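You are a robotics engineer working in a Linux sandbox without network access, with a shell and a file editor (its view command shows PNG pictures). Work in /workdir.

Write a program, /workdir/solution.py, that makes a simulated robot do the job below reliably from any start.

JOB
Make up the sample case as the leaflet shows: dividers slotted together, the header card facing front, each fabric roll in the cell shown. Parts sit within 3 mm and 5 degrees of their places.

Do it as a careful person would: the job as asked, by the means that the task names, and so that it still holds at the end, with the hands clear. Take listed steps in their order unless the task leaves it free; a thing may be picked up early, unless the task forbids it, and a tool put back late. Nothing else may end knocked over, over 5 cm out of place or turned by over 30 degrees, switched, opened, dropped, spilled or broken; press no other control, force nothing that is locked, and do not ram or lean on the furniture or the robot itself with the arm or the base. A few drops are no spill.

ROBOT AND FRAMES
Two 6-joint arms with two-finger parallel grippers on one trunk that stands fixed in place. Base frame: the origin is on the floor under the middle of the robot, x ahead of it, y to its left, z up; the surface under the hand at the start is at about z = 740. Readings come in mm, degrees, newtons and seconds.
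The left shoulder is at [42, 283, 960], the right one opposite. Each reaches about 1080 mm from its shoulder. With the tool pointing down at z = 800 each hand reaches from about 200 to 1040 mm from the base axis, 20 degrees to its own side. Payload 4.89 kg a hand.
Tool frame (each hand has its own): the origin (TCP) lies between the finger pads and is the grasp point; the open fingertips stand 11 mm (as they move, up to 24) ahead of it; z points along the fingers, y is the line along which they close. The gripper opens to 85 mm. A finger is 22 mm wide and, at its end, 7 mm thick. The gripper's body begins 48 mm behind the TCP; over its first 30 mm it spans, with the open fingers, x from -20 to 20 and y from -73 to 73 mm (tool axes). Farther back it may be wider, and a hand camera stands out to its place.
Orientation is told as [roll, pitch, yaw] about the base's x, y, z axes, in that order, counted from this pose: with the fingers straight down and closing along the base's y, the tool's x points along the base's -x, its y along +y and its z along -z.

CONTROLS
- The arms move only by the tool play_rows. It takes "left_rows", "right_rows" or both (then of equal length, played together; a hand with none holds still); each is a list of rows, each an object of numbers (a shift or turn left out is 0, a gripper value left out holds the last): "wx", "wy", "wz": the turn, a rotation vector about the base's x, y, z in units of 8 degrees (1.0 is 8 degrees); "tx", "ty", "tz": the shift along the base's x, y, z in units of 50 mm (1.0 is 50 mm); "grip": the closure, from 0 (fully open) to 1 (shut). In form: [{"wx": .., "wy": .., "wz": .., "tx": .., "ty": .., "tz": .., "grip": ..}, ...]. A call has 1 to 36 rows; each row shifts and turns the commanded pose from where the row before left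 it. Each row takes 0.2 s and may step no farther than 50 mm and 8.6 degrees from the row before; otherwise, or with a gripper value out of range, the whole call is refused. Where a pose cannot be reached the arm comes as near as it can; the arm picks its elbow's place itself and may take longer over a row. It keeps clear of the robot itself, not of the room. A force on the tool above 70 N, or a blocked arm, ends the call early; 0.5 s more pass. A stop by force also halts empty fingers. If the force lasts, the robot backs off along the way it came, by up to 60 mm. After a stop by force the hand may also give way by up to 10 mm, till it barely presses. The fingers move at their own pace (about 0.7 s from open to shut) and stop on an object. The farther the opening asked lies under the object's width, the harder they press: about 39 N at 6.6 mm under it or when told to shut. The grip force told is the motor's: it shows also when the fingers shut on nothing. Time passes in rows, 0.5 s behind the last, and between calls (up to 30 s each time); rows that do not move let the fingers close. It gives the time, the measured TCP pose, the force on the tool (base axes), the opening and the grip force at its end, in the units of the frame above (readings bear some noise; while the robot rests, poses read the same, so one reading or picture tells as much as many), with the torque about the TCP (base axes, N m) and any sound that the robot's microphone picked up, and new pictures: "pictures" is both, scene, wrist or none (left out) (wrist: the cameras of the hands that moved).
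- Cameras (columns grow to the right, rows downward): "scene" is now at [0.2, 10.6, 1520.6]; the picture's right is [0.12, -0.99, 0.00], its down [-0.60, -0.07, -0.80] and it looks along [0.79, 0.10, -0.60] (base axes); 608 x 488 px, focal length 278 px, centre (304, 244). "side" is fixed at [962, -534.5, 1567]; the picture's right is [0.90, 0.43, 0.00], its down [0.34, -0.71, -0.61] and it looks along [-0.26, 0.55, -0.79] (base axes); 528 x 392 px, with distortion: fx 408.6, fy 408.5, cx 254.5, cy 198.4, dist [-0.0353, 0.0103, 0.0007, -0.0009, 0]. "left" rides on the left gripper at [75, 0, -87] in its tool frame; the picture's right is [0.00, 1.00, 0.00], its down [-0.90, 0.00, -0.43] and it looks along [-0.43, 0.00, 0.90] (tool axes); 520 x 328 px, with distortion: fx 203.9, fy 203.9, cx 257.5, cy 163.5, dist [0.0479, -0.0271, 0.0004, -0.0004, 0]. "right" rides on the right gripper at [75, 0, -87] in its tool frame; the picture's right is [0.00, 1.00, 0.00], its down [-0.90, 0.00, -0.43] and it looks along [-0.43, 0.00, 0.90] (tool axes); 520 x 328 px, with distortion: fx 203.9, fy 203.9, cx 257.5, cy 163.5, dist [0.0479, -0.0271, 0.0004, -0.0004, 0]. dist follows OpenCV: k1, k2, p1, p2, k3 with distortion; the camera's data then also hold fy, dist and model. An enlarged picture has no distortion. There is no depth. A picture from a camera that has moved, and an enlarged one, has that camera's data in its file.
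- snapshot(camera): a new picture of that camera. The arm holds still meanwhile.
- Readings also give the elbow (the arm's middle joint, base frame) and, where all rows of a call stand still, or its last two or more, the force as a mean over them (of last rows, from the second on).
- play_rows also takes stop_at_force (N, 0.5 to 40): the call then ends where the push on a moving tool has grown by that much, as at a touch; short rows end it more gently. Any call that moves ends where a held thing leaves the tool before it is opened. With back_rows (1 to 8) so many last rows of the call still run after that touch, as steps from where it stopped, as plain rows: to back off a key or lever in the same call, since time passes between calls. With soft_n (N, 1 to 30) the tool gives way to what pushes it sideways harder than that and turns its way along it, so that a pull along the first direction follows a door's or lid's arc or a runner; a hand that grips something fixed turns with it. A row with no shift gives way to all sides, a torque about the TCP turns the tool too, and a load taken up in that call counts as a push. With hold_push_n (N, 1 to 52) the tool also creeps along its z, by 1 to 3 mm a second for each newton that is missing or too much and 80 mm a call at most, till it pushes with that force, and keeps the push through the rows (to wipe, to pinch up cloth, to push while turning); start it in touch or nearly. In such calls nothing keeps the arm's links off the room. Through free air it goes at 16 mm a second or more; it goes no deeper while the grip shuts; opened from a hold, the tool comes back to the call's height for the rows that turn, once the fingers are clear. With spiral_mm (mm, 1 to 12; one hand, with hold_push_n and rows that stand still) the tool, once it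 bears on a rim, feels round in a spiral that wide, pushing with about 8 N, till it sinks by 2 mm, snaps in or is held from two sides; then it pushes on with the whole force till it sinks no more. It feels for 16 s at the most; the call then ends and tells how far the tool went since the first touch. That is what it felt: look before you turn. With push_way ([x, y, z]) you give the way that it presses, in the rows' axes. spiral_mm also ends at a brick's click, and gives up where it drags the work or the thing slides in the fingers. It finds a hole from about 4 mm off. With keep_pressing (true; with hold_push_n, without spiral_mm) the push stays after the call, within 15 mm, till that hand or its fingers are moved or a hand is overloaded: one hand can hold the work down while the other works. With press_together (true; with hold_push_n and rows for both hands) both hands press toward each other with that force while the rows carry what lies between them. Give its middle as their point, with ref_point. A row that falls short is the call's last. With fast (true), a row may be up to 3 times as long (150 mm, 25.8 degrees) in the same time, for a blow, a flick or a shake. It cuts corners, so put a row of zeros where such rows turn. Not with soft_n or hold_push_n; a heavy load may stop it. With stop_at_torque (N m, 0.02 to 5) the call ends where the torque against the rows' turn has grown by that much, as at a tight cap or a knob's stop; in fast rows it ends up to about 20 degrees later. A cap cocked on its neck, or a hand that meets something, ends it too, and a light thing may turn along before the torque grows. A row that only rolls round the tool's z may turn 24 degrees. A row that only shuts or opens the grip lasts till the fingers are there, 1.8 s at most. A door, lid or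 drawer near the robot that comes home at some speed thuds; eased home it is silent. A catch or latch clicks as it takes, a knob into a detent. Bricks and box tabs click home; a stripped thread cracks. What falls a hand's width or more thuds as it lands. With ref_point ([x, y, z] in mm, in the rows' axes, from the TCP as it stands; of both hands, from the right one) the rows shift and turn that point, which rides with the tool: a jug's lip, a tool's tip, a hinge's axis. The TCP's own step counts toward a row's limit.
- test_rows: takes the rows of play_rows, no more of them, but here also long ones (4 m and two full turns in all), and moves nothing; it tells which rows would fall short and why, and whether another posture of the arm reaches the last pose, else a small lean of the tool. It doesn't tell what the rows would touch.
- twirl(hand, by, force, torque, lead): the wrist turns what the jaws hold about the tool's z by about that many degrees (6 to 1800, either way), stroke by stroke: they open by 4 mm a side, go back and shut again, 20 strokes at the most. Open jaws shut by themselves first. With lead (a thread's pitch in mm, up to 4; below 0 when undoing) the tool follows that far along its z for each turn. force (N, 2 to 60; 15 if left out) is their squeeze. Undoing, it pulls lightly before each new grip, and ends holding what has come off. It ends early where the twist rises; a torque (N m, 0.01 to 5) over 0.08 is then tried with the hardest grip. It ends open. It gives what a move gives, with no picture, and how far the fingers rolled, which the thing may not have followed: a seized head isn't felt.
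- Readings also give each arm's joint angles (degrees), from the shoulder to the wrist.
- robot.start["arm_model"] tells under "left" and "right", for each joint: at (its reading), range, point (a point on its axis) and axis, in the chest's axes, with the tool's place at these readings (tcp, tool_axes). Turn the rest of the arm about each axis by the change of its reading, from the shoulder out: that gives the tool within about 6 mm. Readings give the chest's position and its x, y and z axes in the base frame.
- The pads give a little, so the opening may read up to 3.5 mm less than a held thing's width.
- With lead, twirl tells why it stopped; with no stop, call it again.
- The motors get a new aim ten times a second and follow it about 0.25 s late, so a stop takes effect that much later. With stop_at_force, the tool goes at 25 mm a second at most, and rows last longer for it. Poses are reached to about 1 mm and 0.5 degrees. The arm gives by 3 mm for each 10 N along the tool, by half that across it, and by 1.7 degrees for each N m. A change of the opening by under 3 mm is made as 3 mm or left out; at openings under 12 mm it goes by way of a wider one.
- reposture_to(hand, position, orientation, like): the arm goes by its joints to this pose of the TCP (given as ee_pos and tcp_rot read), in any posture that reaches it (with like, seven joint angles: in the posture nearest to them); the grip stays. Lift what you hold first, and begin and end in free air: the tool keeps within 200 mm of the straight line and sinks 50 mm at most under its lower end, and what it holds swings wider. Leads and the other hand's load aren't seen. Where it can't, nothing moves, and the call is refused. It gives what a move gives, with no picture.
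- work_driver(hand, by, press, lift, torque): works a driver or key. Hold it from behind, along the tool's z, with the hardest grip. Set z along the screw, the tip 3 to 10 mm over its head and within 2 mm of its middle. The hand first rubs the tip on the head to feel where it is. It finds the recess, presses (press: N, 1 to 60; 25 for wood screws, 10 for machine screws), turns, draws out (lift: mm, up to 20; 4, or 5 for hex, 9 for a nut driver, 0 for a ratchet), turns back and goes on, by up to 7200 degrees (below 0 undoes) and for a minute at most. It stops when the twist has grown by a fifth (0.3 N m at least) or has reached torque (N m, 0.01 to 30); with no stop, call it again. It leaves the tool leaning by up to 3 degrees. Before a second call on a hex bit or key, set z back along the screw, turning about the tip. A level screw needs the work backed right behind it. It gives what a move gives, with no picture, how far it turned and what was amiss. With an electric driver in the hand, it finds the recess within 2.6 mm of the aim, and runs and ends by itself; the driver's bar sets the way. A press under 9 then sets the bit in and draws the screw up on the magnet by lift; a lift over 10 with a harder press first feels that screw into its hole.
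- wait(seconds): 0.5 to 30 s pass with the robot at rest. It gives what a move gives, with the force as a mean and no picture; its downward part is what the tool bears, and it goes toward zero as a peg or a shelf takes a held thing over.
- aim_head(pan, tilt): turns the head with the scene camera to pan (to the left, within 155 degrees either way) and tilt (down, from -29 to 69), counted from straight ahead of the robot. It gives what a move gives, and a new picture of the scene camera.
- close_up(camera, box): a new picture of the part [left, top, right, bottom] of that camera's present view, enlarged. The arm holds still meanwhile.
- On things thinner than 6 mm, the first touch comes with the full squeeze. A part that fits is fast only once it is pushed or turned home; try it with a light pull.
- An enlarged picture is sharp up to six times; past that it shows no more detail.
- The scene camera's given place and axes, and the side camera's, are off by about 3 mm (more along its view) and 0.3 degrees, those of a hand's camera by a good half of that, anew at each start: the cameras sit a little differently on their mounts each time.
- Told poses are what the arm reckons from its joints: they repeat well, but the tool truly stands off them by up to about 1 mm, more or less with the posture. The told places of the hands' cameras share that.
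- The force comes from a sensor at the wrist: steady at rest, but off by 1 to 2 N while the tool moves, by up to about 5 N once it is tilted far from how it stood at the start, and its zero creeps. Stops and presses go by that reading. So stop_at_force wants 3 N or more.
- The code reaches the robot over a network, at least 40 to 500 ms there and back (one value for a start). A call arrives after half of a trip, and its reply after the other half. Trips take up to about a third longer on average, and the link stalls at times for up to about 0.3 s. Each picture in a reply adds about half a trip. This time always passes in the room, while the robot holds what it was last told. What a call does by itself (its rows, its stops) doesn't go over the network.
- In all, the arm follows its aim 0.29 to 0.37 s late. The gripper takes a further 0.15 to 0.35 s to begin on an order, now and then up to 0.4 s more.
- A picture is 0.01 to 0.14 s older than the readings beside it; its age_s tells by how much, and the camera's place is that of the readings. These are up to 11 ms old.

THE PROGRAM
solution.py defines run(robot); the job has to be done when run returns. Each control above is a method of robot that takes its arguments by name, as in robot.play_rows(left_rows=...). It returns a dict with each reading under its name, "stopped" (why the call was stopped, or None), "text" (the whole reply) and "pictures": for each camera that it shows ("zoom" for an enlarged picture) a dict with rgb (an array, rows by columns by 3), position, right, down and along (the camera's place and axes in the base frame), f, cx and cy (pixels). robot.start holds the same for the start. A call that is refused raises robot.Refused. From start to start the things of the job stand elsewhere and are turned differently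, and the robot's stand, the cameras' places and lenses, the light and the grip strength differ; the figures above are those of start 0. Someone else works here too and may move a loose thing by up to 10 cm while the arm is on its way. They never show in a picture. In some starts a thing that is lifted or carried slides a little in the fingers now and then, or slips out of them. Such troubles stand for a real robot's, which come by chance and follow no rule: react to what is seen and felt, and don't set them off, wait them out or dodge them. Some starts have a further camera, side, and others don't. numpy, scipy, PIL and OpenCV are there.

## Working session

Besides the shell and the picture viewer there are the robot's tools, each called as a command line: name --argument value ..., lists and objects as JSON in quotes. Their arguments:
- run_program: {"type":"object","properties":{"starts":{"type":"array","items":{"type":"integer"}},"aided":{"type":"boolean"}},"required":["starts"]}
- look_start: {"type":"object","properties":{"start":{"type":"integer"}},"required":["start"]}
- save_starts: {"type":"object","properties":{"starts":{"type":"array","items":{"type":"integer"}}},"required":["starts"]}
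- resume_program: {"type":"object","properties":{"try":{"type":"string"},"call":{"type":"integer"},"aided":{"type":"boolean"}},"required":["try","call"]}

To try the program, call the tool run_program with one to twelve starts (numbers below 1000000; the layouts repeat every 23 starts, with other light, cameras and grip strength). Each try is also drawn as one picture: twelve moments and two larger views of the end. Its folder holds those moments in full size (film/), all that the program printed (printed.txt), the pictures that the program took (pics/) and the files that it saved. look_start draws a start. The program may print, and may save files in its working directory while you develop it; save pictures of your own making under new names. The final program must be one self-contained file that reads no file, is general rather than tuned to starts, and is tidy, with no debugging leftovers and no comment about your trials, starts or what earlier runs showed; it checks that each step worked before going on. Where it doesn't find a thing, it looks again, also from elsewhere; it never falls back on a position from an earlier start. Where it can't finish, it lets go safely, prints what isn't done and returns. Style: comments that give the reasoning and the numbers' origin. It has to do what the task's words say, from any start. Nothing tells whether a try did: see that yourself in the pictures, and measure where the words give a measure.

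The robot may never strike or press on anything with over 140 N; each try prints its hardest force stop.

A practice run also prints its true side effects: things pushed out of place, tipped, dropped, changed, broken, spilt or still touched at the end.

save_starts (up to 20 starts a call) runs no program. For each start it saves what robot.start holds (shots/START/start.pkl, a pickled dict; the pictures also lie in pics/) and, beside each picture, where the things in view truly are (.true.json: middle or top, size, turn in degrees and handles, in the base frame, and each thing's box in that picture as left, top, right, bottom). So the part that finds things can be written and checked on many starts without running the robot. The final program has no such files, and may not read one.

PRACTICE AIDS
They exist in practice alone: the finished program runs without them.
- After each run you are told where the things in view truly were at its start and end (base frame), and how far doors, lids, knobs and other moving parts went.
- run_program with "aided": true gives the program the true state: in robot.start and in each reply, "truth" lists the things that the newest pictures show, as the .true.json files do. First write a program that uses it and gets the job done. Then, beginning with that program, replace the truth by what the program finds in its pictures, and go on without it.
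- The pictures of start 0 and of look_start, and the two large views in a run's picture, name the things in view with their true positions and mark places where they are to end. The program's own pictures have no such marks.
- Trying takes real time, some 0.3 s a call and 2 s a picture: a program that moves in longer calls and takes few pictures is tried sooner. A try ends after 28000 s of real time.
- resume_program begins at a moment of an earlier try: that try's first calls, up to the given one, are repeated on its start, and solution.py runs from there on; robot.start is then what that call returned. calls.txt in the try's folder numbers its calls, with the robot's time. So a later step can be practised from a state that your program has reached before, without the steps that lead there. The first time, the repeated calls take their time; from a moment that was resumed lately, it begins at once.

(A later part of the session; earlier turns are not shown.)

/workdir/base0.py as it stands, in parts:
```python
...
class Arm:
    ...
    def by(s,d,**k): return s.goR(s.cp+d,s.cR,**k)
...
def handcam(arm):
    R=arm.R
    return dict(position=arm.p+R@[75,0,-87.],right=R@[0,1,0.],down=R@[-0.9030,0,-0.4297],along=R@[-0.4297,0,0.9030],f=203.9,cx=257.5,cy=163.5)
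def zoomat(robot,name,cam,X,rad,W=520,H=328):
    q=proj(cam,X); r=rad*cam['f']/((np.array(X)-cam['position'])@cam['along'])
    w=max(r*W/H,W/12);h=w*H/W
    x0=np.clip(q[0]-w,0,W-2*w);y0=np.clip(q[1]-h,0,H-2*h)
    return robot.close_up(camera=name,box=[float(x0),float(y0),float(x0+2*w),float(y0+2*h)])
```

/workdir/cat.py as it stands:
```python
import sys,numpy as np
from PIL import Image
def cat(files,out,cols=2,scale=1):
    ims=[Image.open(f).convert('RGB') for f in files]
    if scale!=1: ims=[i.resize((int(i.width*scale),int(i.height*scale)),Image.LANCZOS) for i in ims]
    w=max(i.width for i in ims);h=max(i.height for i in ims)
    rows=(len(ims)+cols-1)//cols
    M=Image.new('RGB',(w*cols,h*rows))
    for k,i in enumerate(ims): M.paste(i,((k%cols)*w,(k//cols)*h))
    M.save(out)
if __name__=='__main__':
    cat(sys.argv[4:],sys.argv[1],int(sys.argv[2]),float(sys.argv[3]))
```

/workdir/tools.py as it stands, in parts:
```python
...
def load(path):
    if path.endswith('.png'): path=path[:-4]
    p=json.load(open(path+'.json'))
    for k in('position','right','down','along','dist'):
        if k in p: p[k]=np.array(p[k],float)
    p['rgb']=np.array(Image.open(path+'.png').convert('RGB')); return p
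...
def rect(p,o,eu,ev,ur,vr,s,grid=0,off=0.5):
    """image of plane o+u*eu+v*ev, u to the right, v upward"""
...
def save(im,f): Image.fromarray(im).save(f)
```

run_program --starts '[7]' --aided true

```text
start 7: the program ran to its end; ended at 78 s after 48 calls; force stops 0; side effects: none; picture: runs/006_start7/film.png
truly, at the start (base frame, mm): sample case middle [853.0, -20.0, 769.0], turned -90.0 degrees; long divider middle [827.0, 200.0, 768.0], turned -92.0 degrees; cross divider middle [907.0, 197.0, 768.0], turned -92.0 degrees; long divider middle [867.0, 198.0, 768.0], turned -92.0 degrees; cross divider middle [947.0, 196.0, 768.0], turned -92.0 degrees; header card middle [984.0, 195.0, 810.0], turned -92.0 degrees; fabric roll middle [856.0, -271.0, 775.0], turned -111.0 degrees; fabric roll middle [984.0, -352.0, 775.0], turned -11.0 degrees; fabric roll middle [704.0, -183.0, 775.0], turned -88.0 degrees; fabric roll middle [930.0, -172.0, 775.0], turned -90.0 degrees; fabric roll middle [733.0, -370.0, 775.0], turned -111.0 degrees; fabric roll middle [987.0, -253.0, 775.0], turned 9.0 degrees; fabric roll middle [677.0, -250.0, 775.0], turned -83.0 degrees; fabric roll middle [867.0, -377.0, 775.0], turned -118.0 degrees; fabric roll middle [766.0, -211.0, 775.0], turned -90.0 degrees; slotted block middle [907.0, 197.0, 750.0], turned -92.0 degrees
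truly, at the end (base frame, mm): sample case middle [687.0, -47.0, 769.0], turned -125.0 degrees; long divider middle [827.0, 200.0, 768.0], turned -92.0 degrees; cross divider middle [907.0, 197.0, 768.0], turned -92.0 degrees; long divider middle [867.0, 198.0, 768.0], turned -92.0 degrees; cross divider middle [947.0, 196.0, 768.0], turned -92.0 degrees; header card middle [984.0, 195.0, 810.0], turned -92.0 degrees; fabric roll middle [856.0, -271.0, 775.0], turned -111.0 degrees; fabric roll middle [984.0, -352.0, 775.0], turned -11.0 degrees; fabric roll middle [703.0, -185.0, 775.0], turned -86.0 degrees; fabric roll middle [930.0, -172.0, 775.0], turned -90.0 degrees; fabric roll middle [733.0, -369.0, 775.0], turned -112.0 degrees; fabric roll middle [987.0, -253.0, 775.0], turned 9.0 degrees; fabric roll middle [677.0, -250.0, 775.0], turned -83.0 degrees; fabric roll middle [867.0, -377.0, 775.0], turned -118.0 degrees; fabric roll middle [766.0, -211.0, 775.0], turned -90.0 degrees
] [-0.03, 0.02, 0.0] gap 38.7 0.0 t 48.5 
l go [623.5  -0.  940. ] [ 0.  0. 55.] -> [622.3, -1.1, 941.4] [0.0, 0.1, 55.0] F [-0.2, 0.0, -0.5] [0.0, -0.02, 0.0] gap 38.7 0.1 t 50.1 
l go [ 450  500 1050] [0. 0. 0.] -> [448.6, 498.5, 1051.8] [0.0, -0.2, 0.0] F [-0.2, -0.3, 0.4] [0.04, 0.0, 0.0] gap 38.7 0.1 t 53.9 
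r go [ 733. -370.  900.] [0. 0. 0.] -> [732.7, -370.2, 900.6] [0.0, -0.1, -0.2] F [-0.3, 0.1, 0.0] [-0.01, -0.05, 0.0] gap 55.2 0.1 t 57.3 
r go [ 733. -370.  812.] [0. 0. 0.] -> [732.7, -369.9, 812.4] [0.0, -0.1, -0.2] F [-0.4, 0.6, 1.3] [-0.08, -0.07, 0.0] gap 55.2 0.1 t 59.2 
r go [ 733. -370.  812.] [0. 0. 0.] -> [732.6, -369.9, 812.5] [0.0, -0.1, -0.2] F [0.0, 0.1, 1.2] [-0.01, 0.0, 0.01] gap 41.9 0.1 t 61.5 
r go [ 733. -370.  812.] [0. 0. 0.] -> [732.6, -368.9, 812.7] [0.0, -0.1, -0.2] F [-0.2, 0.1, 0.9] [-0.02, -0.03, 0.0] gap 39.7 0.9 t 63.1 
r go [ 733. -370.  812.] [0. 0. 0.] -> [732.6, -368.9, 812.8] [0.0, -0.1, -0.2] F [-0.1, 0.2, 0.6] [-0.02, 0.01, 0.0] gap 39.7 11.6 t 64.7 
r go [ 733. -370.  812.] [0. 0. 0.] -> [732.7, -368.9, 812.8] [0.0, -0.2, -0.2] F [0.0, 0.1, 3.3] [-0.01, 0.06, 0.01] gap 39.7 21.9 t 66.0 
r go [ 733. -370.  812.] [0. 0. 0.] -> [732.7, -368.9, 812.8] [0.0, -0.2, -0.2] F [0.0, 0.2, 3.2] [-0.04, 0.03, 0.01] gap 39.7 21.8 t 67.0 
r go [ 733. -370.  872.] [0. 0. 0.] -> [732.7, -369.2, 872.5] [0.0, -0.1, -0.2] F [-0.2, 0.2, -0.3] [-0.04, -0.02, -0.01] gap 39.7 22.1 t 68.3 
[-0.42, 0.31, -0.17]
r go [ 733. -370.  822.] [0. 0. 0.] -> [732.9, -369.0, 822.6] [0.0, -0.1, -0.2] F [-0.1, -0.1, 0.3] [0.01, 0.0, 0.0] gap 39.7 21.2 t 71.1 
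r go [ 733. -370.  802.] [0. 0. 0.] -> [733.3, -369.1, 812.9] [0.0, -0.2, -0.2] F [-0.5, -0.3, 1.2] [0.05, -0.09, 0.02] gap 39.7 22.4 t 73.4 stopped in row 8 (right hand): the force on the tool changed by as much as was asked; the commanded pose now lies on the row's line, as far along as the tool got
r go [ 733.3 -369.1  812.9] [ 0.  -0.2 -0.2] -> [733.3, -369.1, 812.9] [0.0, -0.2, -0.2] F [-0.8, -0.5, 0.8] [0.06, -0.15, 0.0] gap 39.7 22.4 t 74.3 
r go [ 733.3 -369.1  813.9] [ 0.  -0.2 -0.2] -> [733.3, -369.2, 813.7] [0.0, -0.1, -0.2] F [-0.5, -0.4, 0.1] [0.05, -0.07, 0.01] gap 39.7 22.0 t 75.3 
r go [ 733.3 -369.1  813.9] [ 0.  -0.2 -0.2] -> [733.3, -369.1, 813.8] [0.0, -0.2, -0.2] F [-0.5, -0.1, 0.4] [0.01, -0.08, 0.01] gap 46.4 0.1 t 76.7 
r go [ 733.3 -369.1  913.9] [ 0.  -0.2 -0.2] -> [732.7, -369.2, 913.5] [0.0, -0.2, -0.2] F [0.2, 0.3, 0.4] [-0.05, 0.03, -0.03] gap 46.4 0.1 t 78.0
```

```bash
cd /workdir; grep -v "^r go" runs/006_start7/printed.txt | tail -22 | cut -c1-175; ls runs/006_start7/pics/*.png | xargs -n1 basename | tr '\n' ' '
python3 - <<'E'
from tools import *
import glob,re
fs=sorted(glob.glob('runs/006_start7/pics/*zoom.png'))
poses=[np.array([float(v) for v in re.findall(r'\[([^\]]*)\]',l)[0].split()]) for l in open('runs/006_start7/printed.txt') if l.startswith('POSE')]
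ims=[]
for k,(f,p) in enumerate(zip(fs,poses)):
    im=rect(load(f),p,np.array([1,0,0]),np.array([0,0,1]),(-110,50) if k==0 else (-80,80),(-30,150),2.5,10)
    ims.append((255*(im/255.)**0.6).astype(np.uint8))
save(np.hstack(ims),'v/a.png')
E
```

```text
l go [ 560.  130. 1000.] [ 0.  0. 90.] -> [560.5, 130.6, 1000.2] [0.1, 0.0, 90.0] F [-0.3, 0.0, 0.2] [0.0, -0.03, 0.01] gap 40.0 0.0 t 15.1 
POSE [ 560.5  130.6 1000.2] [ 0.1  0.  90. ]
l go [ 560  130 1000] [ 0.  0. 90.] -> [560.4, 130.5, 1000.1] [0.1, 0.0, 90.0] F [-0.7, -0.2, 0.1] [0.02, -0.08, 0.0] gap 85.1 0.1 t 16.9 
l go [ 560.  130. 1000.] [ 0.  0. 90.] -> [560.4, 130.5, 1000.1] [0.1, 0.0, 90.0] F [-0.5, -0.2, 0.4] [0.03, -0.06, 0.0] gap 85.1 0.0 t 17.9 
POSE [ 560.4  130.5 1000.1] [ 0.1  0.  90. ]
l go [ 450  500 1050] [0. 0. 0.] -> [449.8, 500.2, 1050.7] [-0.2, -0.2, 0.1] F [-0.5, -0.2, 0.2] [0.03, -0.07, -0.01] gap 85.1 0.1 t 25.0 
l go [773.5 -20.  950. ] [ 0.  0. 90.] -> [772.9, -20.6, 951.2] [-0.1, -0.2, 89.9] F [-0.4, 0.7, 0.1] [-0.09, -0.04, 0.0] gap 38.1 0.0 t 29.1 
l go [773.5 -20.  850. ] [ 0.  0. 90.] -> [772.9, -20.3, 851.7] [-0.1, -0.1, 89.8] F [-0.5, 0.2, 0.6] [-0.01, -0.05, 0.0] gap 38.1 0.1 t 30.5 
{'name': 'sample case', 'centre': [853.0, -20.0, 769.0], 'size': [172.0, 170.0, 59.0], 'yaw': -90.0, 'tilt': 0, 'foot_top_z': [740.0, 799.0]}
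l go [773.5 -20.  850. ] [ 0.  0. 90.] -> [772.9, -20.2, 851.6] [-0.2, 0.0, 89.8] F [-0.5, 0.2, 0.6] [-0.01, -0.05, 0.0] gap 38.1 0.1 t 31.5 
l go [773.5 -20.  790. ] [ 0.  0. 90.] -> [773.0, -20.4, 790.9] [-0.1, -0.1, 89.8] F [-0.4, 0.3, 0.4] [-0.04, -0.03, -0.01] gap 38.1 0.0 t 32.9 
l go [773.5 -20.  790. ] [ 0.  0. 90.] -> [773.2, -20.4, 791.0] [-0.2, 0.0, 90.1] F [0.4, 0.2, 0.8] [0.0, -0.05, 0.14] gap 11.2 22.8 t 34.2 
[0.61, 0.32, 0.9]
l go [773.5 -20.  802. ] [ 0.  0. 90.] -> [773.1, -20.3, 802.9] [0.1, 0.1, 89.8] F [-0.3, -0.2, -4.1] [0.04, 0.29, -0.02] gap 11.2 22.5 t 37.0 
[-0.52, -0.13, -4.39]
l go [773.5 -20.  790. ] [ 0.  0. 90.] -> [772.6, -19.6, 792.3] [-0.4, 0.0, 89.8] F [-0.9, 0.9, -1.7] [-0.03, 0.07, 0.03] gap 10.9 22.7 t 39.5 
l go [623.5  -0.  790. ] [ 0.  0. 90.] -> [622.9, -0.9, 791.6] [0.0, 0.1, 90.1] F [1.8, 0.0, -2.0] [-0.08, -0.04, 0.03] gap 10.9 23.1 t 43.5 
l go [623.5  -0.  790. ] [ 0.  0. 55.] -> [622.6, -1.0, 791.2] [0.0, 0.1, 55.1] F [-1.5, 3.3, 2.9] [0.07, 0.08, 0.38] gap 11.2 23.1 t 46.8 
l go [623.5  -0.  790. ] [ 0.  0. 55.] -> [622.6, -1.2, 791.2] [0.0, 0.1, 54.9] F [-0.1, 0.2, 0.3] [-0.03, 0.02, 0.0] gap 38.7 0.0 t 48.5 
l go [623.5  -0.  940. ] [ 0.  0. 55.] -> [622.3, -1.1, 941.4] [0.0, 0.1, 55.0] F [-0.2, 0.0, -0.5] [0.0, -0.02, 0.0] gap 38.7 0.1 t 50.1 
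l go [ 450  500 1050] [0. 0. 0.] -> [448.6, 498.5, 1051.8] [0.0, -0.2, 0.0] F [-0.2, -0.3, 0.4] [0.04, 0.0, 0.0] gap 38.7 0.1 t 53.9 
[-0.42, 0.31, -0.17]
000_left.png 000_right.png 000_scene.png 000_side.png 006_zoom.png 010_zoom.png 013_zoom.png 017_zoom.png 021_scene.png 023_left.png 033_left.png 033_scene.png 034_left.png 034_scene.png 039_scene.png 040_right.png 041_right.png 049_right.png 051_zoom.png 059_right.png 
```

View /workdir/v/a.png

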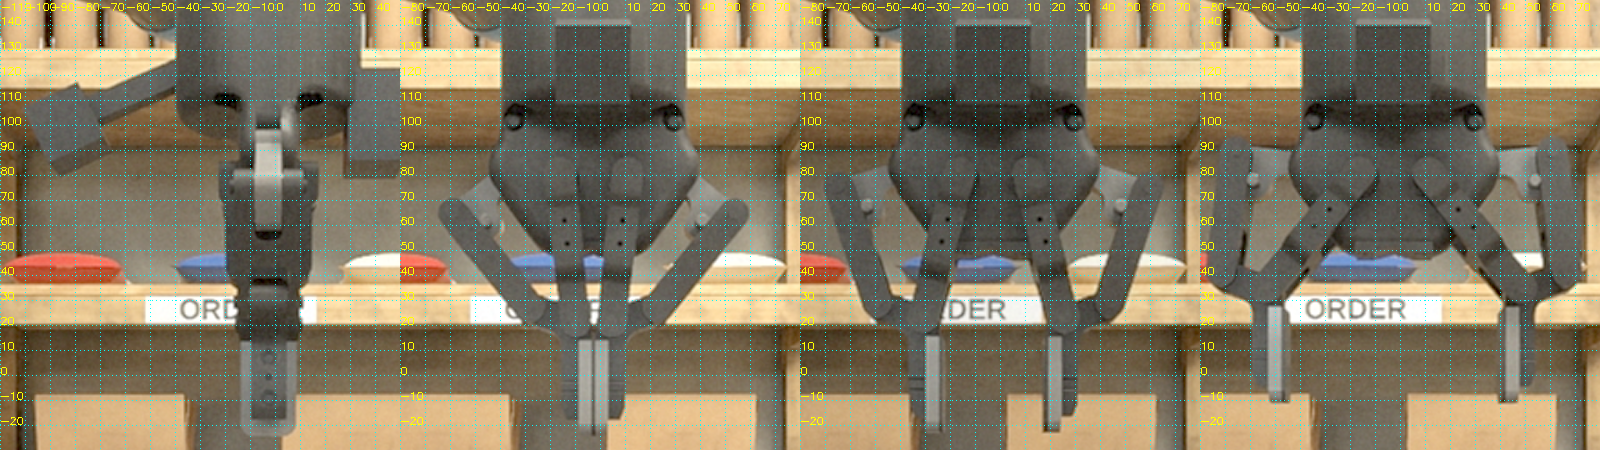

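```bash
cd /workdir
cat base0.py > solution.py; cat >> solution.py <<'E'
import io,contextlib
def run(robot):
    with contextlib.redirect_stdout(io.StringIO()): go(robot)
def go(robot):
    L=Arm(robot,'left'); Rr=Arm(robot,'right'); Z=np.array([0,0,1.]); D={}
    def keep(name,r,cam):
        D[name]=dict(pic=r['pictures'][cam],truth=r.get('truth'),read={k:v for k,v in r.items() if k.startswith(('left_','right_'))}); return r
    def thing(r,name): return [t for t in r['truth'] if t['name']==name]
    L.go([430,480,1060],[0,0,0]); Rr.go([430,-520,1060],[0,0,0])
    r=keep('scene',robot.aim_head(pan=0,tilt=42),'scene'); cam=r['pictures']['scene']
    keep('table',zoomat(robot,'scene',cam,[800,10,780],400,608,488),'zoom')
    c=np.array(thing(r,'sample case')[0]['centre'])
    keep('leaflet',zoomat(robot,'scene',cam,c+[240,-20,70],200,608,488),'zoom')
    u=c[:2]-[60,420]; d=np.linalg.norm(u); q=np.append([60,420]+u/d*min(d,800),1020)
    L.go(q,[0,0,0]); r=keep('over',L.go(q,[0,0,0],pictures='wrist'),'left')
    c=np.array(thing(r,'sample case')[0]['centre']); u=c[:2]-[60,420]; d=np.linalg.norm(u)
    for k,(yaw,z) in enumerate([(0,930),(90,930),(-90,930),(-175,930)]):
        L.go(np.append([60,420]+u/d*min(d,885),z),[0,0,yaw]); keep('case%d'%k,L.by([0,0,0],pictures='wrist'),'left')
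        keep('casez%d'%k,zoomat(robot,'left',handcam(L),c+Z*18,115),'zoom')
    t=thing(robot.start,'long divider')[1]
    L.go(np.append(t['centre'][:2],930),[0,0,t['yaw']+180],grip=0.75); keep('rack',L.by([0,0,0],pictures='wrist'),'left')
    keep('rackz',zoomat(robot,'left',handcam(L),t['centre'],110),'zoom')
    L.go([430,480,1060],[0,0,0])
    m=np.mean([t['centre'] for t in thing(robot.start,'fabric roll')],0)
    Rr.go([m[0]-30,m[1],1030],[0,0,0],grip=0.35); keep('rolls',Rr.by([0,0,0],pictures='wrist'),'right')
    Rr.go([m[0],m[1],880],[0,-25,20]); keep('rolls2',Rr.by([0,0,0],pictures='wrist'),'right')
    pickle.dump(D,open('data.pkl','wb'))
E
```

```text
(no output)
```

run_program --starts '[23,25,26,29,31,37,41,45]' --aided true

```text
start 23: the program ran to its end; ended at 44 s after 27 calls; force stops 0; side effects: none; picture: runs/007_start23/film.png
truly, at the start (base frame, mm): sample case middle [789.0, -10.0, 769.0], turned -101.0 degrees; long divider middle [647.0, 182.0, 768.0], turned -57.0 degrees; cross divider middle [714.0, 226.0, 768.0], turned -57.0 degrees; long divider middle [680.0, 204.0, 768.0], turned -57.0 degrees; cross divider middle [747.0, 248.0, 768.0], turned -57.0 degrees; header card middle [778.0, 269.0, 810.0], turned -57.0 degrees; fabric roll middle [735.0, -219.0, 775.0], turned -89.0 degrees; fabric roll middle [891.0, -292.0, 775.0], turned -79.0 degrees; fabric roll middle [646.0, -127.0, 775.0], turned -95.0 degrees; fabric roll middle [831.0, -163.0, 775.0], turned -94.0 degrees; fabric roll middle [611.0, -289.0, 775.0], turned -86.0 degrees; fabric roll middle [931.0, -217.0, 775.0], turned -113.0 degrees; fabric roll middle [619.0, -230.0, 775.0], turned -87.0 degrees; fabric roll middle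 [683.0, -308.0, 775.0], turned 111.0 degrees; fabric roll middle [721.0, -163.0, 775.0], turned -92.0 degrees; slotted block middle [714.0, 226.0, 750.0], turned -57.0 degrees
truly, at the end (base frame, mm): sample case middle [789.0, -10.0, 769.0], turned -101.0 degrees; long divider middle [647.0, 182.0, 768.0], turned -57.0 degrees; cross divider middle [714.0, 226.0, 768.0], turned -57.0 degrees; long divider middle [680.0, 204.0, 768.0], turned -57.0 degrees; cross divider middle [747.0, 248.0, 768.0], turned -57.0 degrees; header card middle [778.0, 269.0, 810.0], turned -57.0 degrees; fabric roll middle [735.0, -219.0, 775.0], turned -89.0 degrees; fabric roll middle [891.0, -292.0, 775.0], turned -79.0 degrees; fabric roll middle [646.0, -127.0, 775.0], turned -95.0 degrees; fabric roll middle [831.0, -163.0, 775.0], turned -94.0 degrees; fabric roll middle [611.0, -289.0, 775.0], turned -86.0 degrees; fabric roll middle [931.0, -217.0, 775.0], turned -113.0 degrees; fabric roll middle [619.0, -230.0, 775.0], turned -87.0 degrees; fabric roll middle [683.0, -308.0, 775.0], turned 111.0 degrees; fabric roll middle [721.0, -163.0, 775.0], turned -92.0 degrees; slotted block middle [714.0, 226.0, 750.0], turned -57.0 degrees

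start 25: the program ran to its end; ended at 41 s after 27 calls; force stops 0; side effects: none; picture: runs/007_start25/film.png
truly, at the start (base frame, mm): sample case middle [835.0, 128.0, 769.0], turned 91.0 degrees; long divider middle [762.0, 384.0, 768.0], turned -111.0 degrees; cross divider middle [836.0, 355.0, 768.0], turned -111.0 degrees; long divider middle [799.0, 369.0, 768.0], turned -111.0 degrees; cross divider middle [874.0, 340.0, 768.0], turned -111.0 degrees; header card middle [908.0, 326.0, 810.0], turned -111.0 degrees; fabric roll middle [928.0, -131.0, 775.0], turned -88.0 degrees; fabric roll middle [940.0, -195.0, 775.0], turned -76.0 degrees; fabric roll middle [791.0, -114.0, 775.0], turned -96.0 degrees; fabric roll middle [934.0, -30.0, 775.0], turned -97.0 degrees; fabric roll middle [630.0, -189.0, 775.0], turned -64.0 degrees; fabric roll middle [857.0, -118.0, 775.0], turned 61.0 degrees; fabric roll middle [706.0, -152.0, 775.0], turned -82.0 degrees; fabric roll middle [825.0, -190.0, 775.0], turned -74.0 degrees; fabric roll middle [681.0, -28.0, 775.0], turned -54.0 degrees; slotted block middle [836.0, 355.0, 750.0], turned -111.0 degrees
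truly, at the end (base frame, mm): sample case middle [835.0, 128.0, 769.0], turned 91.0 degrees; long divider middle [762.0, 384.0, 768.0], turned -111.0 degrees; cross divider middle [836.0, 355.0, 768.0], turned -111.0 degrees; long divider middle [799.0, 369.0, 768.0], turned -111.0 degrees; cross divider middle [874.0, 340.0, 768.0], turned -111.0 degrees; header card middle [908.0, 326.0, 810.0], turned -111.0 degrees; fabric roll middle [928.0, -131.0, 775.0], turned -88.0 degrees; fabric roll middle [940.0, -195.0, 775.0], turned -76.0 degrees; fabric roll middle [791.0, -114.0, 775.0], turned -96.0 degrees; fabric roll middle [934.0, -30.0, 775.0], turned -97.0 degrees; fabric roll middle [630.0, -189.0, 775.0], turned -64.0 degrees; fabric roll middle [857.0, -118.0, 775.0], turned 61.0 degrees; fabric roll middle [706.0, -152.0, 775.0], turned -82.0 degrees; fabric roll middle [825.0, -190.0, 775.0], turned -74.0 degrees; fabric roll middle [681.0, -28.0, 775.0], turned -54.0 degrees; slotted block middle [836.0, 355.0, 750.0], turned -111.0 degrees

start 26: the program ran to its end; ended at 44 s after 27 calls; force stops 0; side effects: none; picture: runs/007_start26/film.png
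truly, at the start (base frame, mm): sample case middle [852.0, 106.0, 769.0], turned -90.0 degrees; long divider middle [844.0, 379.0, 768.0], turned -123.0 degrees; cross divider middle [911.0, 335.0, 768.0], turned -123.0 degrees; long divider middle [877.0, 357.0, 768.0], turned -123.0 degrees; cross divider middle [944.0, 313.0, 768.0], turned -123.0 degrees; header card middle [975.0, 293.0, 810.0], turned -123.0 degrees; fabric roll middle [811.0, -133.0, 775.0], turned -86.0 degrees; fabric roll middle [883.0, -230.0, 775.0], turned -51.0 degrees; fabric roll middle [622.0, 56.0, 775.0], turned -98.0 degrees; fabric roll middle [896.0, -58.0, 775.0], turned -99.0 degrees; fabric roll middle [648.0, -190.0, 775.0], turned -40.0 degrees; fabric roll middle [988.0, -103.0, 775.0], turned -119.0 degrees; fabric roll middle [723.0, -130.0, 775.0], turned -95.0 degrees; fabric roll middle [812.0, -236.0, 775.0], turned -94.0 degrees; fabric roll middle [821.0, -51.0, 775.0], turned -89.0 degrees; slotted block middle [911.0, 335.0, 750.0], turned -123.0 degrees
truly, at the end (base frame, mm): sample case middle [852.0, 106.0, 769.0], turned -90.0 degrees; long divider middle [844.0, 379.0, 768.0], turned -123.0 degrees; cross divider middle [911.0, 335.0, 768.0], turned -123.0 degrees; long divider middle [877.0, 357.0, 768.0], turned -123.0 degrees; cross divider middle [944.0, 313.0, 768.0], turned -123.0 degrees; header card middle [975.0, 293.0, 810.0], turned -123.0 degrees; fabric roll middle [811.0, -133.0, 775.0], turned -86.0 degrees; fabric roll middle [883.0, -230.0, 775.0], turned -51.0 degrees; fabric roll middle [622.0, 56.0, 775.0], turned -98.0 degrees; fabric roll middle [896.0, -58.0, 775.0], turned -99.0 degrees; fabric roll middle [648.0, -190.0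, 775.0], turned -40.0 degrees; fabric roll middle [988.0, -103.0, 775.0], turned -119.0 degrees; fabric roll middle [723.0, -130.0, 775.0], turned -95.0 degrees; fabric roll middle [812.0, -236.0, 775.0], turned -94.0 degrees; fabric roll middle [821.0, -51.0, 775.0], turned -89.0 degrees; slotted block middle [911.0, 335.0, 750.0], turned -123.0 degrees

start 29: the program ran to its end; ended at 43 s after 27 calls; force stops 0; side effects: none; picture: runs/007_start29/film.png
truly, at the start (base frame, mm): sample case middle [818.0, -58.0, 769.0], turned 85.0 degrees; long divider middle [744.0, 189.0, 768.0], turned -114.0 degrees; cross divider middle [816.0, 156.0, 768.0], turned -114.0 degrees; long divider middle [780.0, 172.0, 768.0], turned -114.0 degrees; cross divider middle [853.0, 139.0, 768.0], turned -114.0 degrees; header card middle [887.0, 124.0, 810.0], turned -114.0 degrees; fabric roll middle [839.0, -283.0, 775.0], turned -87.0 degrees; fabric roll middle [1022.0, -294.0, 775.0], turned -35.0 degrees; fabric roll middle [756.0, -199.0, 775.0], turned -71.0 degrees; fabric roll middle [921.0, -198.0, 775.0], turned -83.0 degrees; fabric roll middle [746.0, -340.0, 775.0], turned -140.0 degrees; fabric roll middle [938.0, -311.0, 775.0], turned 13.0 degrees; fabric roll middle [672.0, -196.0, 775.0], turned -61.0 degrees; fabric roll middle [839.0, -353.0, 775.0], turned -72.0 degrees; fabric roll middle [823.0, -207.0, 775.0], turned -107.0 degrees; slotted block middle [816.0, 156.0, 750.0], turned -114.0 degrees
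truly, at the end (base frame, mm): sample case middle [818.0, -58.0, 769.0], turned 85.0 degrees; long divider middle [744.0, 189.0, 768.0], turned -114.0 degrees; cross divider middle [816.0, 156.0, 768.0], turned -114.0 degrees; long divider middle [780.0, 172.0, 768.0], turned -114.0 degrees; cross divider middle [853.0, 139.0, 768.0], turned -114.0 degrees; header card middle [887.0, 124.0, 810.0], turned -114.0 degrees; fabric roll middle [839.0, -283.0, 775.0], turned -87.0 degrees; fabric roll middle [1022.0, -294.0, 775.0], turned -35.0 degrees; fabric roll middle [756.0, -199.0, 775.0], turned -71.0 degrees; fabric roll middle [921.0, -198.0, 775.0], turned -83.0 degrees; fabric roll middle [746.0, -340.0, 775.0], turned -140.0 degrees; fabric roll middle [938.0, -311.0, 775.0], turned 13.0 degrees; fabric roll middle [672.0, -196.0, 775.0], turned -61.0 degrees; fabric roll middle [839.0, -353.0, 775.0], turned -72.0 degrees; fabric roll middle [823.0, -207.0, 775.0], turned -107.0 degrees; slotted block middle [816.0, 156.0, 750.0], turned -114.0 degrees

start 31: the program ran to its end; ended at 43 s after 27 calls; force stops 0; side effects: none; picture: runs/007_start31/film.png
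truly, at the start (base frame, mm): sample case middle [888.0, -57.0, 769.0], turned -92.0 degrees; long divider middle [669.0, 155.0, 768.0], turned -94.0 degrees; cross divider middle [748.0, 150.0, 768.0], turned -94.0 degrees; long divider middle [708.0, 153.0, 768.0], turned -94.0 degrees; cross divider middle [788.0, 147.0, 768.0], turned -94.0 degrees; header card middle [825.0, 144.0, 810.0], turned -94.0 degrees; fabric roll middle [862.0, -279.0, 775.0], turned 156.0 degrees; fabric roll middle [1041.0, -343.0, 775.0], turned -92.0 degrees; fabric roll middle [705.0, -190.0, 775.0], turned -95.0 degrees; fabric roll middle [913.0, -213.0, 775.0], turned -87.0 degrees; fabric roll middle [716.0, -360.0, 775.0], turned -118.0 degrees; fabric roll middle [976.0, -186.0, 775.0], turned -71.0 degrees; fabric roll middle [715.0, -250.0, 775.0], turned -100.0 degrees; fabric roll middle [832.0, -367.0, 775.0], turned -61.0 degrees; fabric roll middle [817.0, -205.0, 775.0], turned -94.0 degrees; slotted block middle [748.0, 150.0, 750.0], turned -94.0 degrees
truly, at the end (base frame, mm): sample case middle [888.0, -57.0, 769.0], turned -92.0 degrees; long divider middle [669.0, 155.0, 768.0], turned -94.0 degrees; cross divider middle [748.0, 150.0, 768.0], turned -94.0 degrees; long divider middle [708.0, 153.0, 768.0], turned -94.0 degrees; cross divider middle [788.0, 147.0, 768.0], turned -94.0 degrees; header card middle [825.0, 144.0, 810.0], turned -94.0 degrees; fabric roll middle [862.0, -279.0, 775.0], turned 156.0 degrees; fabric roll middle [1041.0, -343.0, 775.0], turned -92.0 degrees; fabric roll middle [705.0, -190.0, 775.0], turned -95.0 degrees; fabric roll middle [913.0, -213.0, 775.0], turned -87.0 degrees; fabric roll middle [716.0, -360.0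, 775.0], turned -118.0 degrees; fabric roll middle [976.0, -186.0, 775.0], turned -71.0 degrees; fabric roll middle [715.0, -250.0, 775.0], turned -100.0 degrees; fabric roll middle [832.0, -367.0, 775.0], turned -61.0 degrees; fabric roll middle [817.0, -205.0, 775.0], turned -94.0 degrees; slotted block middle [748.0, 150.0, 750.0], turned -94.0 degrees

start 37: the program ran to its end; ended at 40 s after 27 calls; force stops 0; side effects: none; picture: runs/007_start37/film.png
truly, at the start (base frame, mm): sample case middle [874.0, 62.0, 769.0], turned -108.0 degrees; long divider middle [808.0, 276.0, 768.0], turned -97.0 degrees; cross divider middle [887.0, 266.0, 768.0], turned -97.0 degrees; long divider middle [848.0, 271.0, 768.0], turned -97.0 degrees; cross divider middle [927.0, 260.0, 768.0], turned -97.0 degrees; header card middle [964.0, 256.0, 810.0], turned -97.0 degrees; fabric roll middle [859.0, -169.0, 775.0], turned -128.0 degrees; fabric roll middle [826.0, -314.0, 775.0], turned 25.0 degrees; fabric roll middle [722.0, -16.0, 775.0], turned -125.0 degrees; fabric roll middle [974.0, -87.0, 775.0], turned -95.0 degrees; fabric roll middle [672.0, -144.0, 775.0], turned -76.0 degrees; fabric roll middle [950.0, -190.0, 775.0], turned -123.0 degrees; fabric roll middle [773.0, -175.0, 775.0], turned -90.0 degrees; fabric roll middle [748.0, -267.0, 775.0], turned -79.0 degrees; fabric roll middle [790.0, -90.0, 775.0], turned -106.0 degrees; slotted block middle [887.0, 266.0, 750.0], turned -97.0 degrees
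truly, at the end (base frame, mm): sample case middle [874.0, 62.0, 769.0], turned -108.0 degrees; long divider middle [808.0, 276.0, 768.0], turned -97.0 degrees; cross divider middle [887.0, 266.0, 768.0], turned -97.0 degrees; long divider middle [848.0, 271.0, 768.0], turned -97.0 degrees; cross divider middle [927.0, 260.0, 768.0], turned -97.0 degrees; header card middle [964.0, 256.0, 810.0], turned -97.0 degrees; fabric roll middle [859.0, -169.0, 775.0], turned -128.0 degrees; fabric roll middle [826.0, -314.0, 775.0], turned 25.0 degrees; fabric roll middle [722.0, -16.0, 775.0], turned -125.0 degrees; fabric roll middle [974.0, -87.0, 775.0], turned -95.0 degrees; fabric roll middle [672.0, -144.0, 775.0], turned -76.0 degrees; fabric roll middle [950.0, -190.0, 775.0], turned -123.0 degrees; fabric roll middle [773.0, -175.0, 775.0], turned -90.0 degrees; fabric roll middle [748.0, -267.0, 775.0], turned -79.0 degrees; fabric roll middle [790.0, -90.0, 775.0], turned -106.0 degrees; slotted block middle [887.0, 266.0, 750.0], turned -97.0 degrees

start 41: the program ran to its end; ended at 47 s after 27 calls; force stops 0; side effects: none; picture: runs/007_start41/film.png
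truly, at the start (base frame, mm): sample case middle [843.0, 126.0, 769.0], turned 93.0 degrees; long divider middle [795.0, 342.0, 768.0], turned -97.0 degrees; cross divider middle [875.0, 332.0, 768.0], turned -97.0 degrees; long divider middle [835.0, 337.0, 768.0], turned -97.0 degrees; cross divider middle [914.0, 328.0, 768.0], turned -97.0 degrees; header card middle [951.0, 323.0, 810.0], turned -97.0 degrees; fabric roll middle [796.0, -132.0, 775.0], turned 13.0 degrees; fabric roll middle [892.0, -210.0, 775.0], turned -67.0 degrees; fabric roll middle [636.0, 85.0, 775.0], turned -119.0 degrees; fabric roll middle [912.0, -41.0, 775.0], turned -132.0 degrees; fabric roll middle [634.0, -56.0, 775.0], turned -107.0 degrees; fabric roll middle [889.0, -132.0, 775.0], turned -127.0 degrees; fabric roll middle [705.0, -88.0, 775.0], turned -90.0 degrees; fabric roll middle [803.0, -219.0, 775.0], turned -123.0 degrees; fabric roll middle [832.0, -26.0, 775.0], turned -87.0 degrees; slotted block middle [875.0, 332.0, 750.0], turned -97.0 degrees
truly, at the end (base frame, mm): sample case middle [843.0, 126.0, 769.0], turned 93.0 degrees; long divider middle [795.0, 342.0, 768.0], turned -97.0 degrees; cross divider middle [875.0, 332.0, 768.0], turned -97.0 degrees; long divider middle [835.0, 337.0, 768.0], turned -97.0 degrees; cross divider middle [914.0, 328.0, 768.0], turned -97.0 degrees; header card middle [951.0, 323.0, 810.0], turned -97.0 degrees; fabric roll middle [796.0, -132.0, 775.0], turned 13.0 degrees; fabric roll middle [892.0, -210.0, 775.0], turned -67.0 degrees; fabric roll middle [636.0, 85.0, 775.0], turned -119.0 degrees; fabric roll middle [912.0, -41.0, 775.0], turned -132.0 degrees; fabric roll middle [634.0, -56.0, 775.0], turned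 -107.0 degrees; fabric roll middle [889.0, -132.0, 775.0], turned -127.0 degrees; fabric roll middle [705.0, -88.0, 775.0], turned -90.0 degrees; fabric roll middle [803.0, -219.0, 775.0], turned -123.0 degrees; fabric roll middle [832.0, -26.0, 775.0], turned -87.0 degrees; slotted block middle [875.0, 332.0, 750.0], turned -97.0 degrees

start 45: the program ran to its end; ended at 50 s after 27 calls; force stops 0; side effects: none; picture: runs/007_start45/film.png
truly, at the start (base frame, mm): sample case middle [801.0, 43.0, 769.0], turned -12.0 degrees; long divider middle [680.0, 269.0, 768.0], turned -88.0 degrees; cross divider middle [760.0, 272.0, 768.0], turned -88.0 degrees; long divider middle [720.0, 271.0, 768.0], turned -88.0 degrees; cross divider middle [800.0, 273.0, 768.0], turned -88.0 degrees; header card middle [837.0, 275.0, 810.0], turned -88.0 degrees; fabric roll middle [845.0, -181.0, 775.0], turned -103.0 degrees; fabric roll middle [943.0, -266.0, 775.0], turned -76.0 degrees; fabric roll middle [706.0, -99.0, 775.0], turned -103.0 degrees; fabric roll middle [913.0, -112.0, 775.0], turned -85.0 degrees; fabric roll middle [733.0, -242.0, 775.0], turned -155.0 degrees; fabric roll middle [908.0, -184.0, 775.0], turned -83.0 degrees; fabric roll middle [775.0, -130.0, 775.0], turned -70.0 degrees; fabric roll middle [854.0, -256.0, 775.0], turned -92.0 degrees; fabric roll middle [842.0, -96.0, 775.0], turned -7.0 degrees; slotted block middle [760.0, 272.0, 750.0], turned -88.0 degrees
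truly, at the end (base frame, mm): sample case middle [801.0, 43.0, 769.0], turned -12.0 degrees; long divider middle [680.0, 269.0, 768.0], turned -88.0 degrees; cross divider middle [760.0, 272.0, 768.0], turned -88.0 degrees; long divider middle [720.0, 271.0, 768.0], turned -88.0 degrees; cross divider middle [800.0, 273.0, 768.0], turned -88.0 degrees; header card middle [837.0, 275.0, 810.0], turned -88.0 degrees; fabric roll middle [845.0, -181.0, 775.0], turned -103.0 degrees; fabric roll middle [943.0, -266.0, 775.0], turned -76.0 degrees; fabric roll middle [706.0, -99.0, 775.0], turned -103.0 degrees; fabric roll middle [913.0, -112.0, 775.0], turned -85.0 degrees; fabric roll middle [733.0, -242.0, 775.0], turned -155.0 degrees; fabric roll middle [908.0, -184.0, 775.0], turned -83.0 degrees; fabric roll middle [775.0, -130.0, 775.0], turned -70.0 degrees; fabric roll middle [854.0, -256.0, 775.0], turned -92.0 degrees; fabric roll middle [842.0, -96.0, 775.0], turned -7.0 degrees; slotted block middle [760.0, 272.0, 750.0], turned -88.0 degrees
```

```bash
cd /workdir
python3 - <<'E'
import pickle,glob,numpy as np
from PIL import Image
D=pickle.load(open('runs/007_start26/data.pkl','rb'))
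names=['table','leaflet','scene','over','casez1','casez3','rack','rolls','rolls2']
M=Image.new('RGB',(1560,418+656))
for k,n in enumerate(names):
    im=Image.fromarray(D[n]['pic']['rgb'])
    if k<3: M.paste(im.resize((520,418),Image.LANCZOS),(k*520,0))
    else: M.paste(im,((k%3)*520,418+(k//3-1)*328))
M.save('v/a.png')
E
```

```text
(no output)
```

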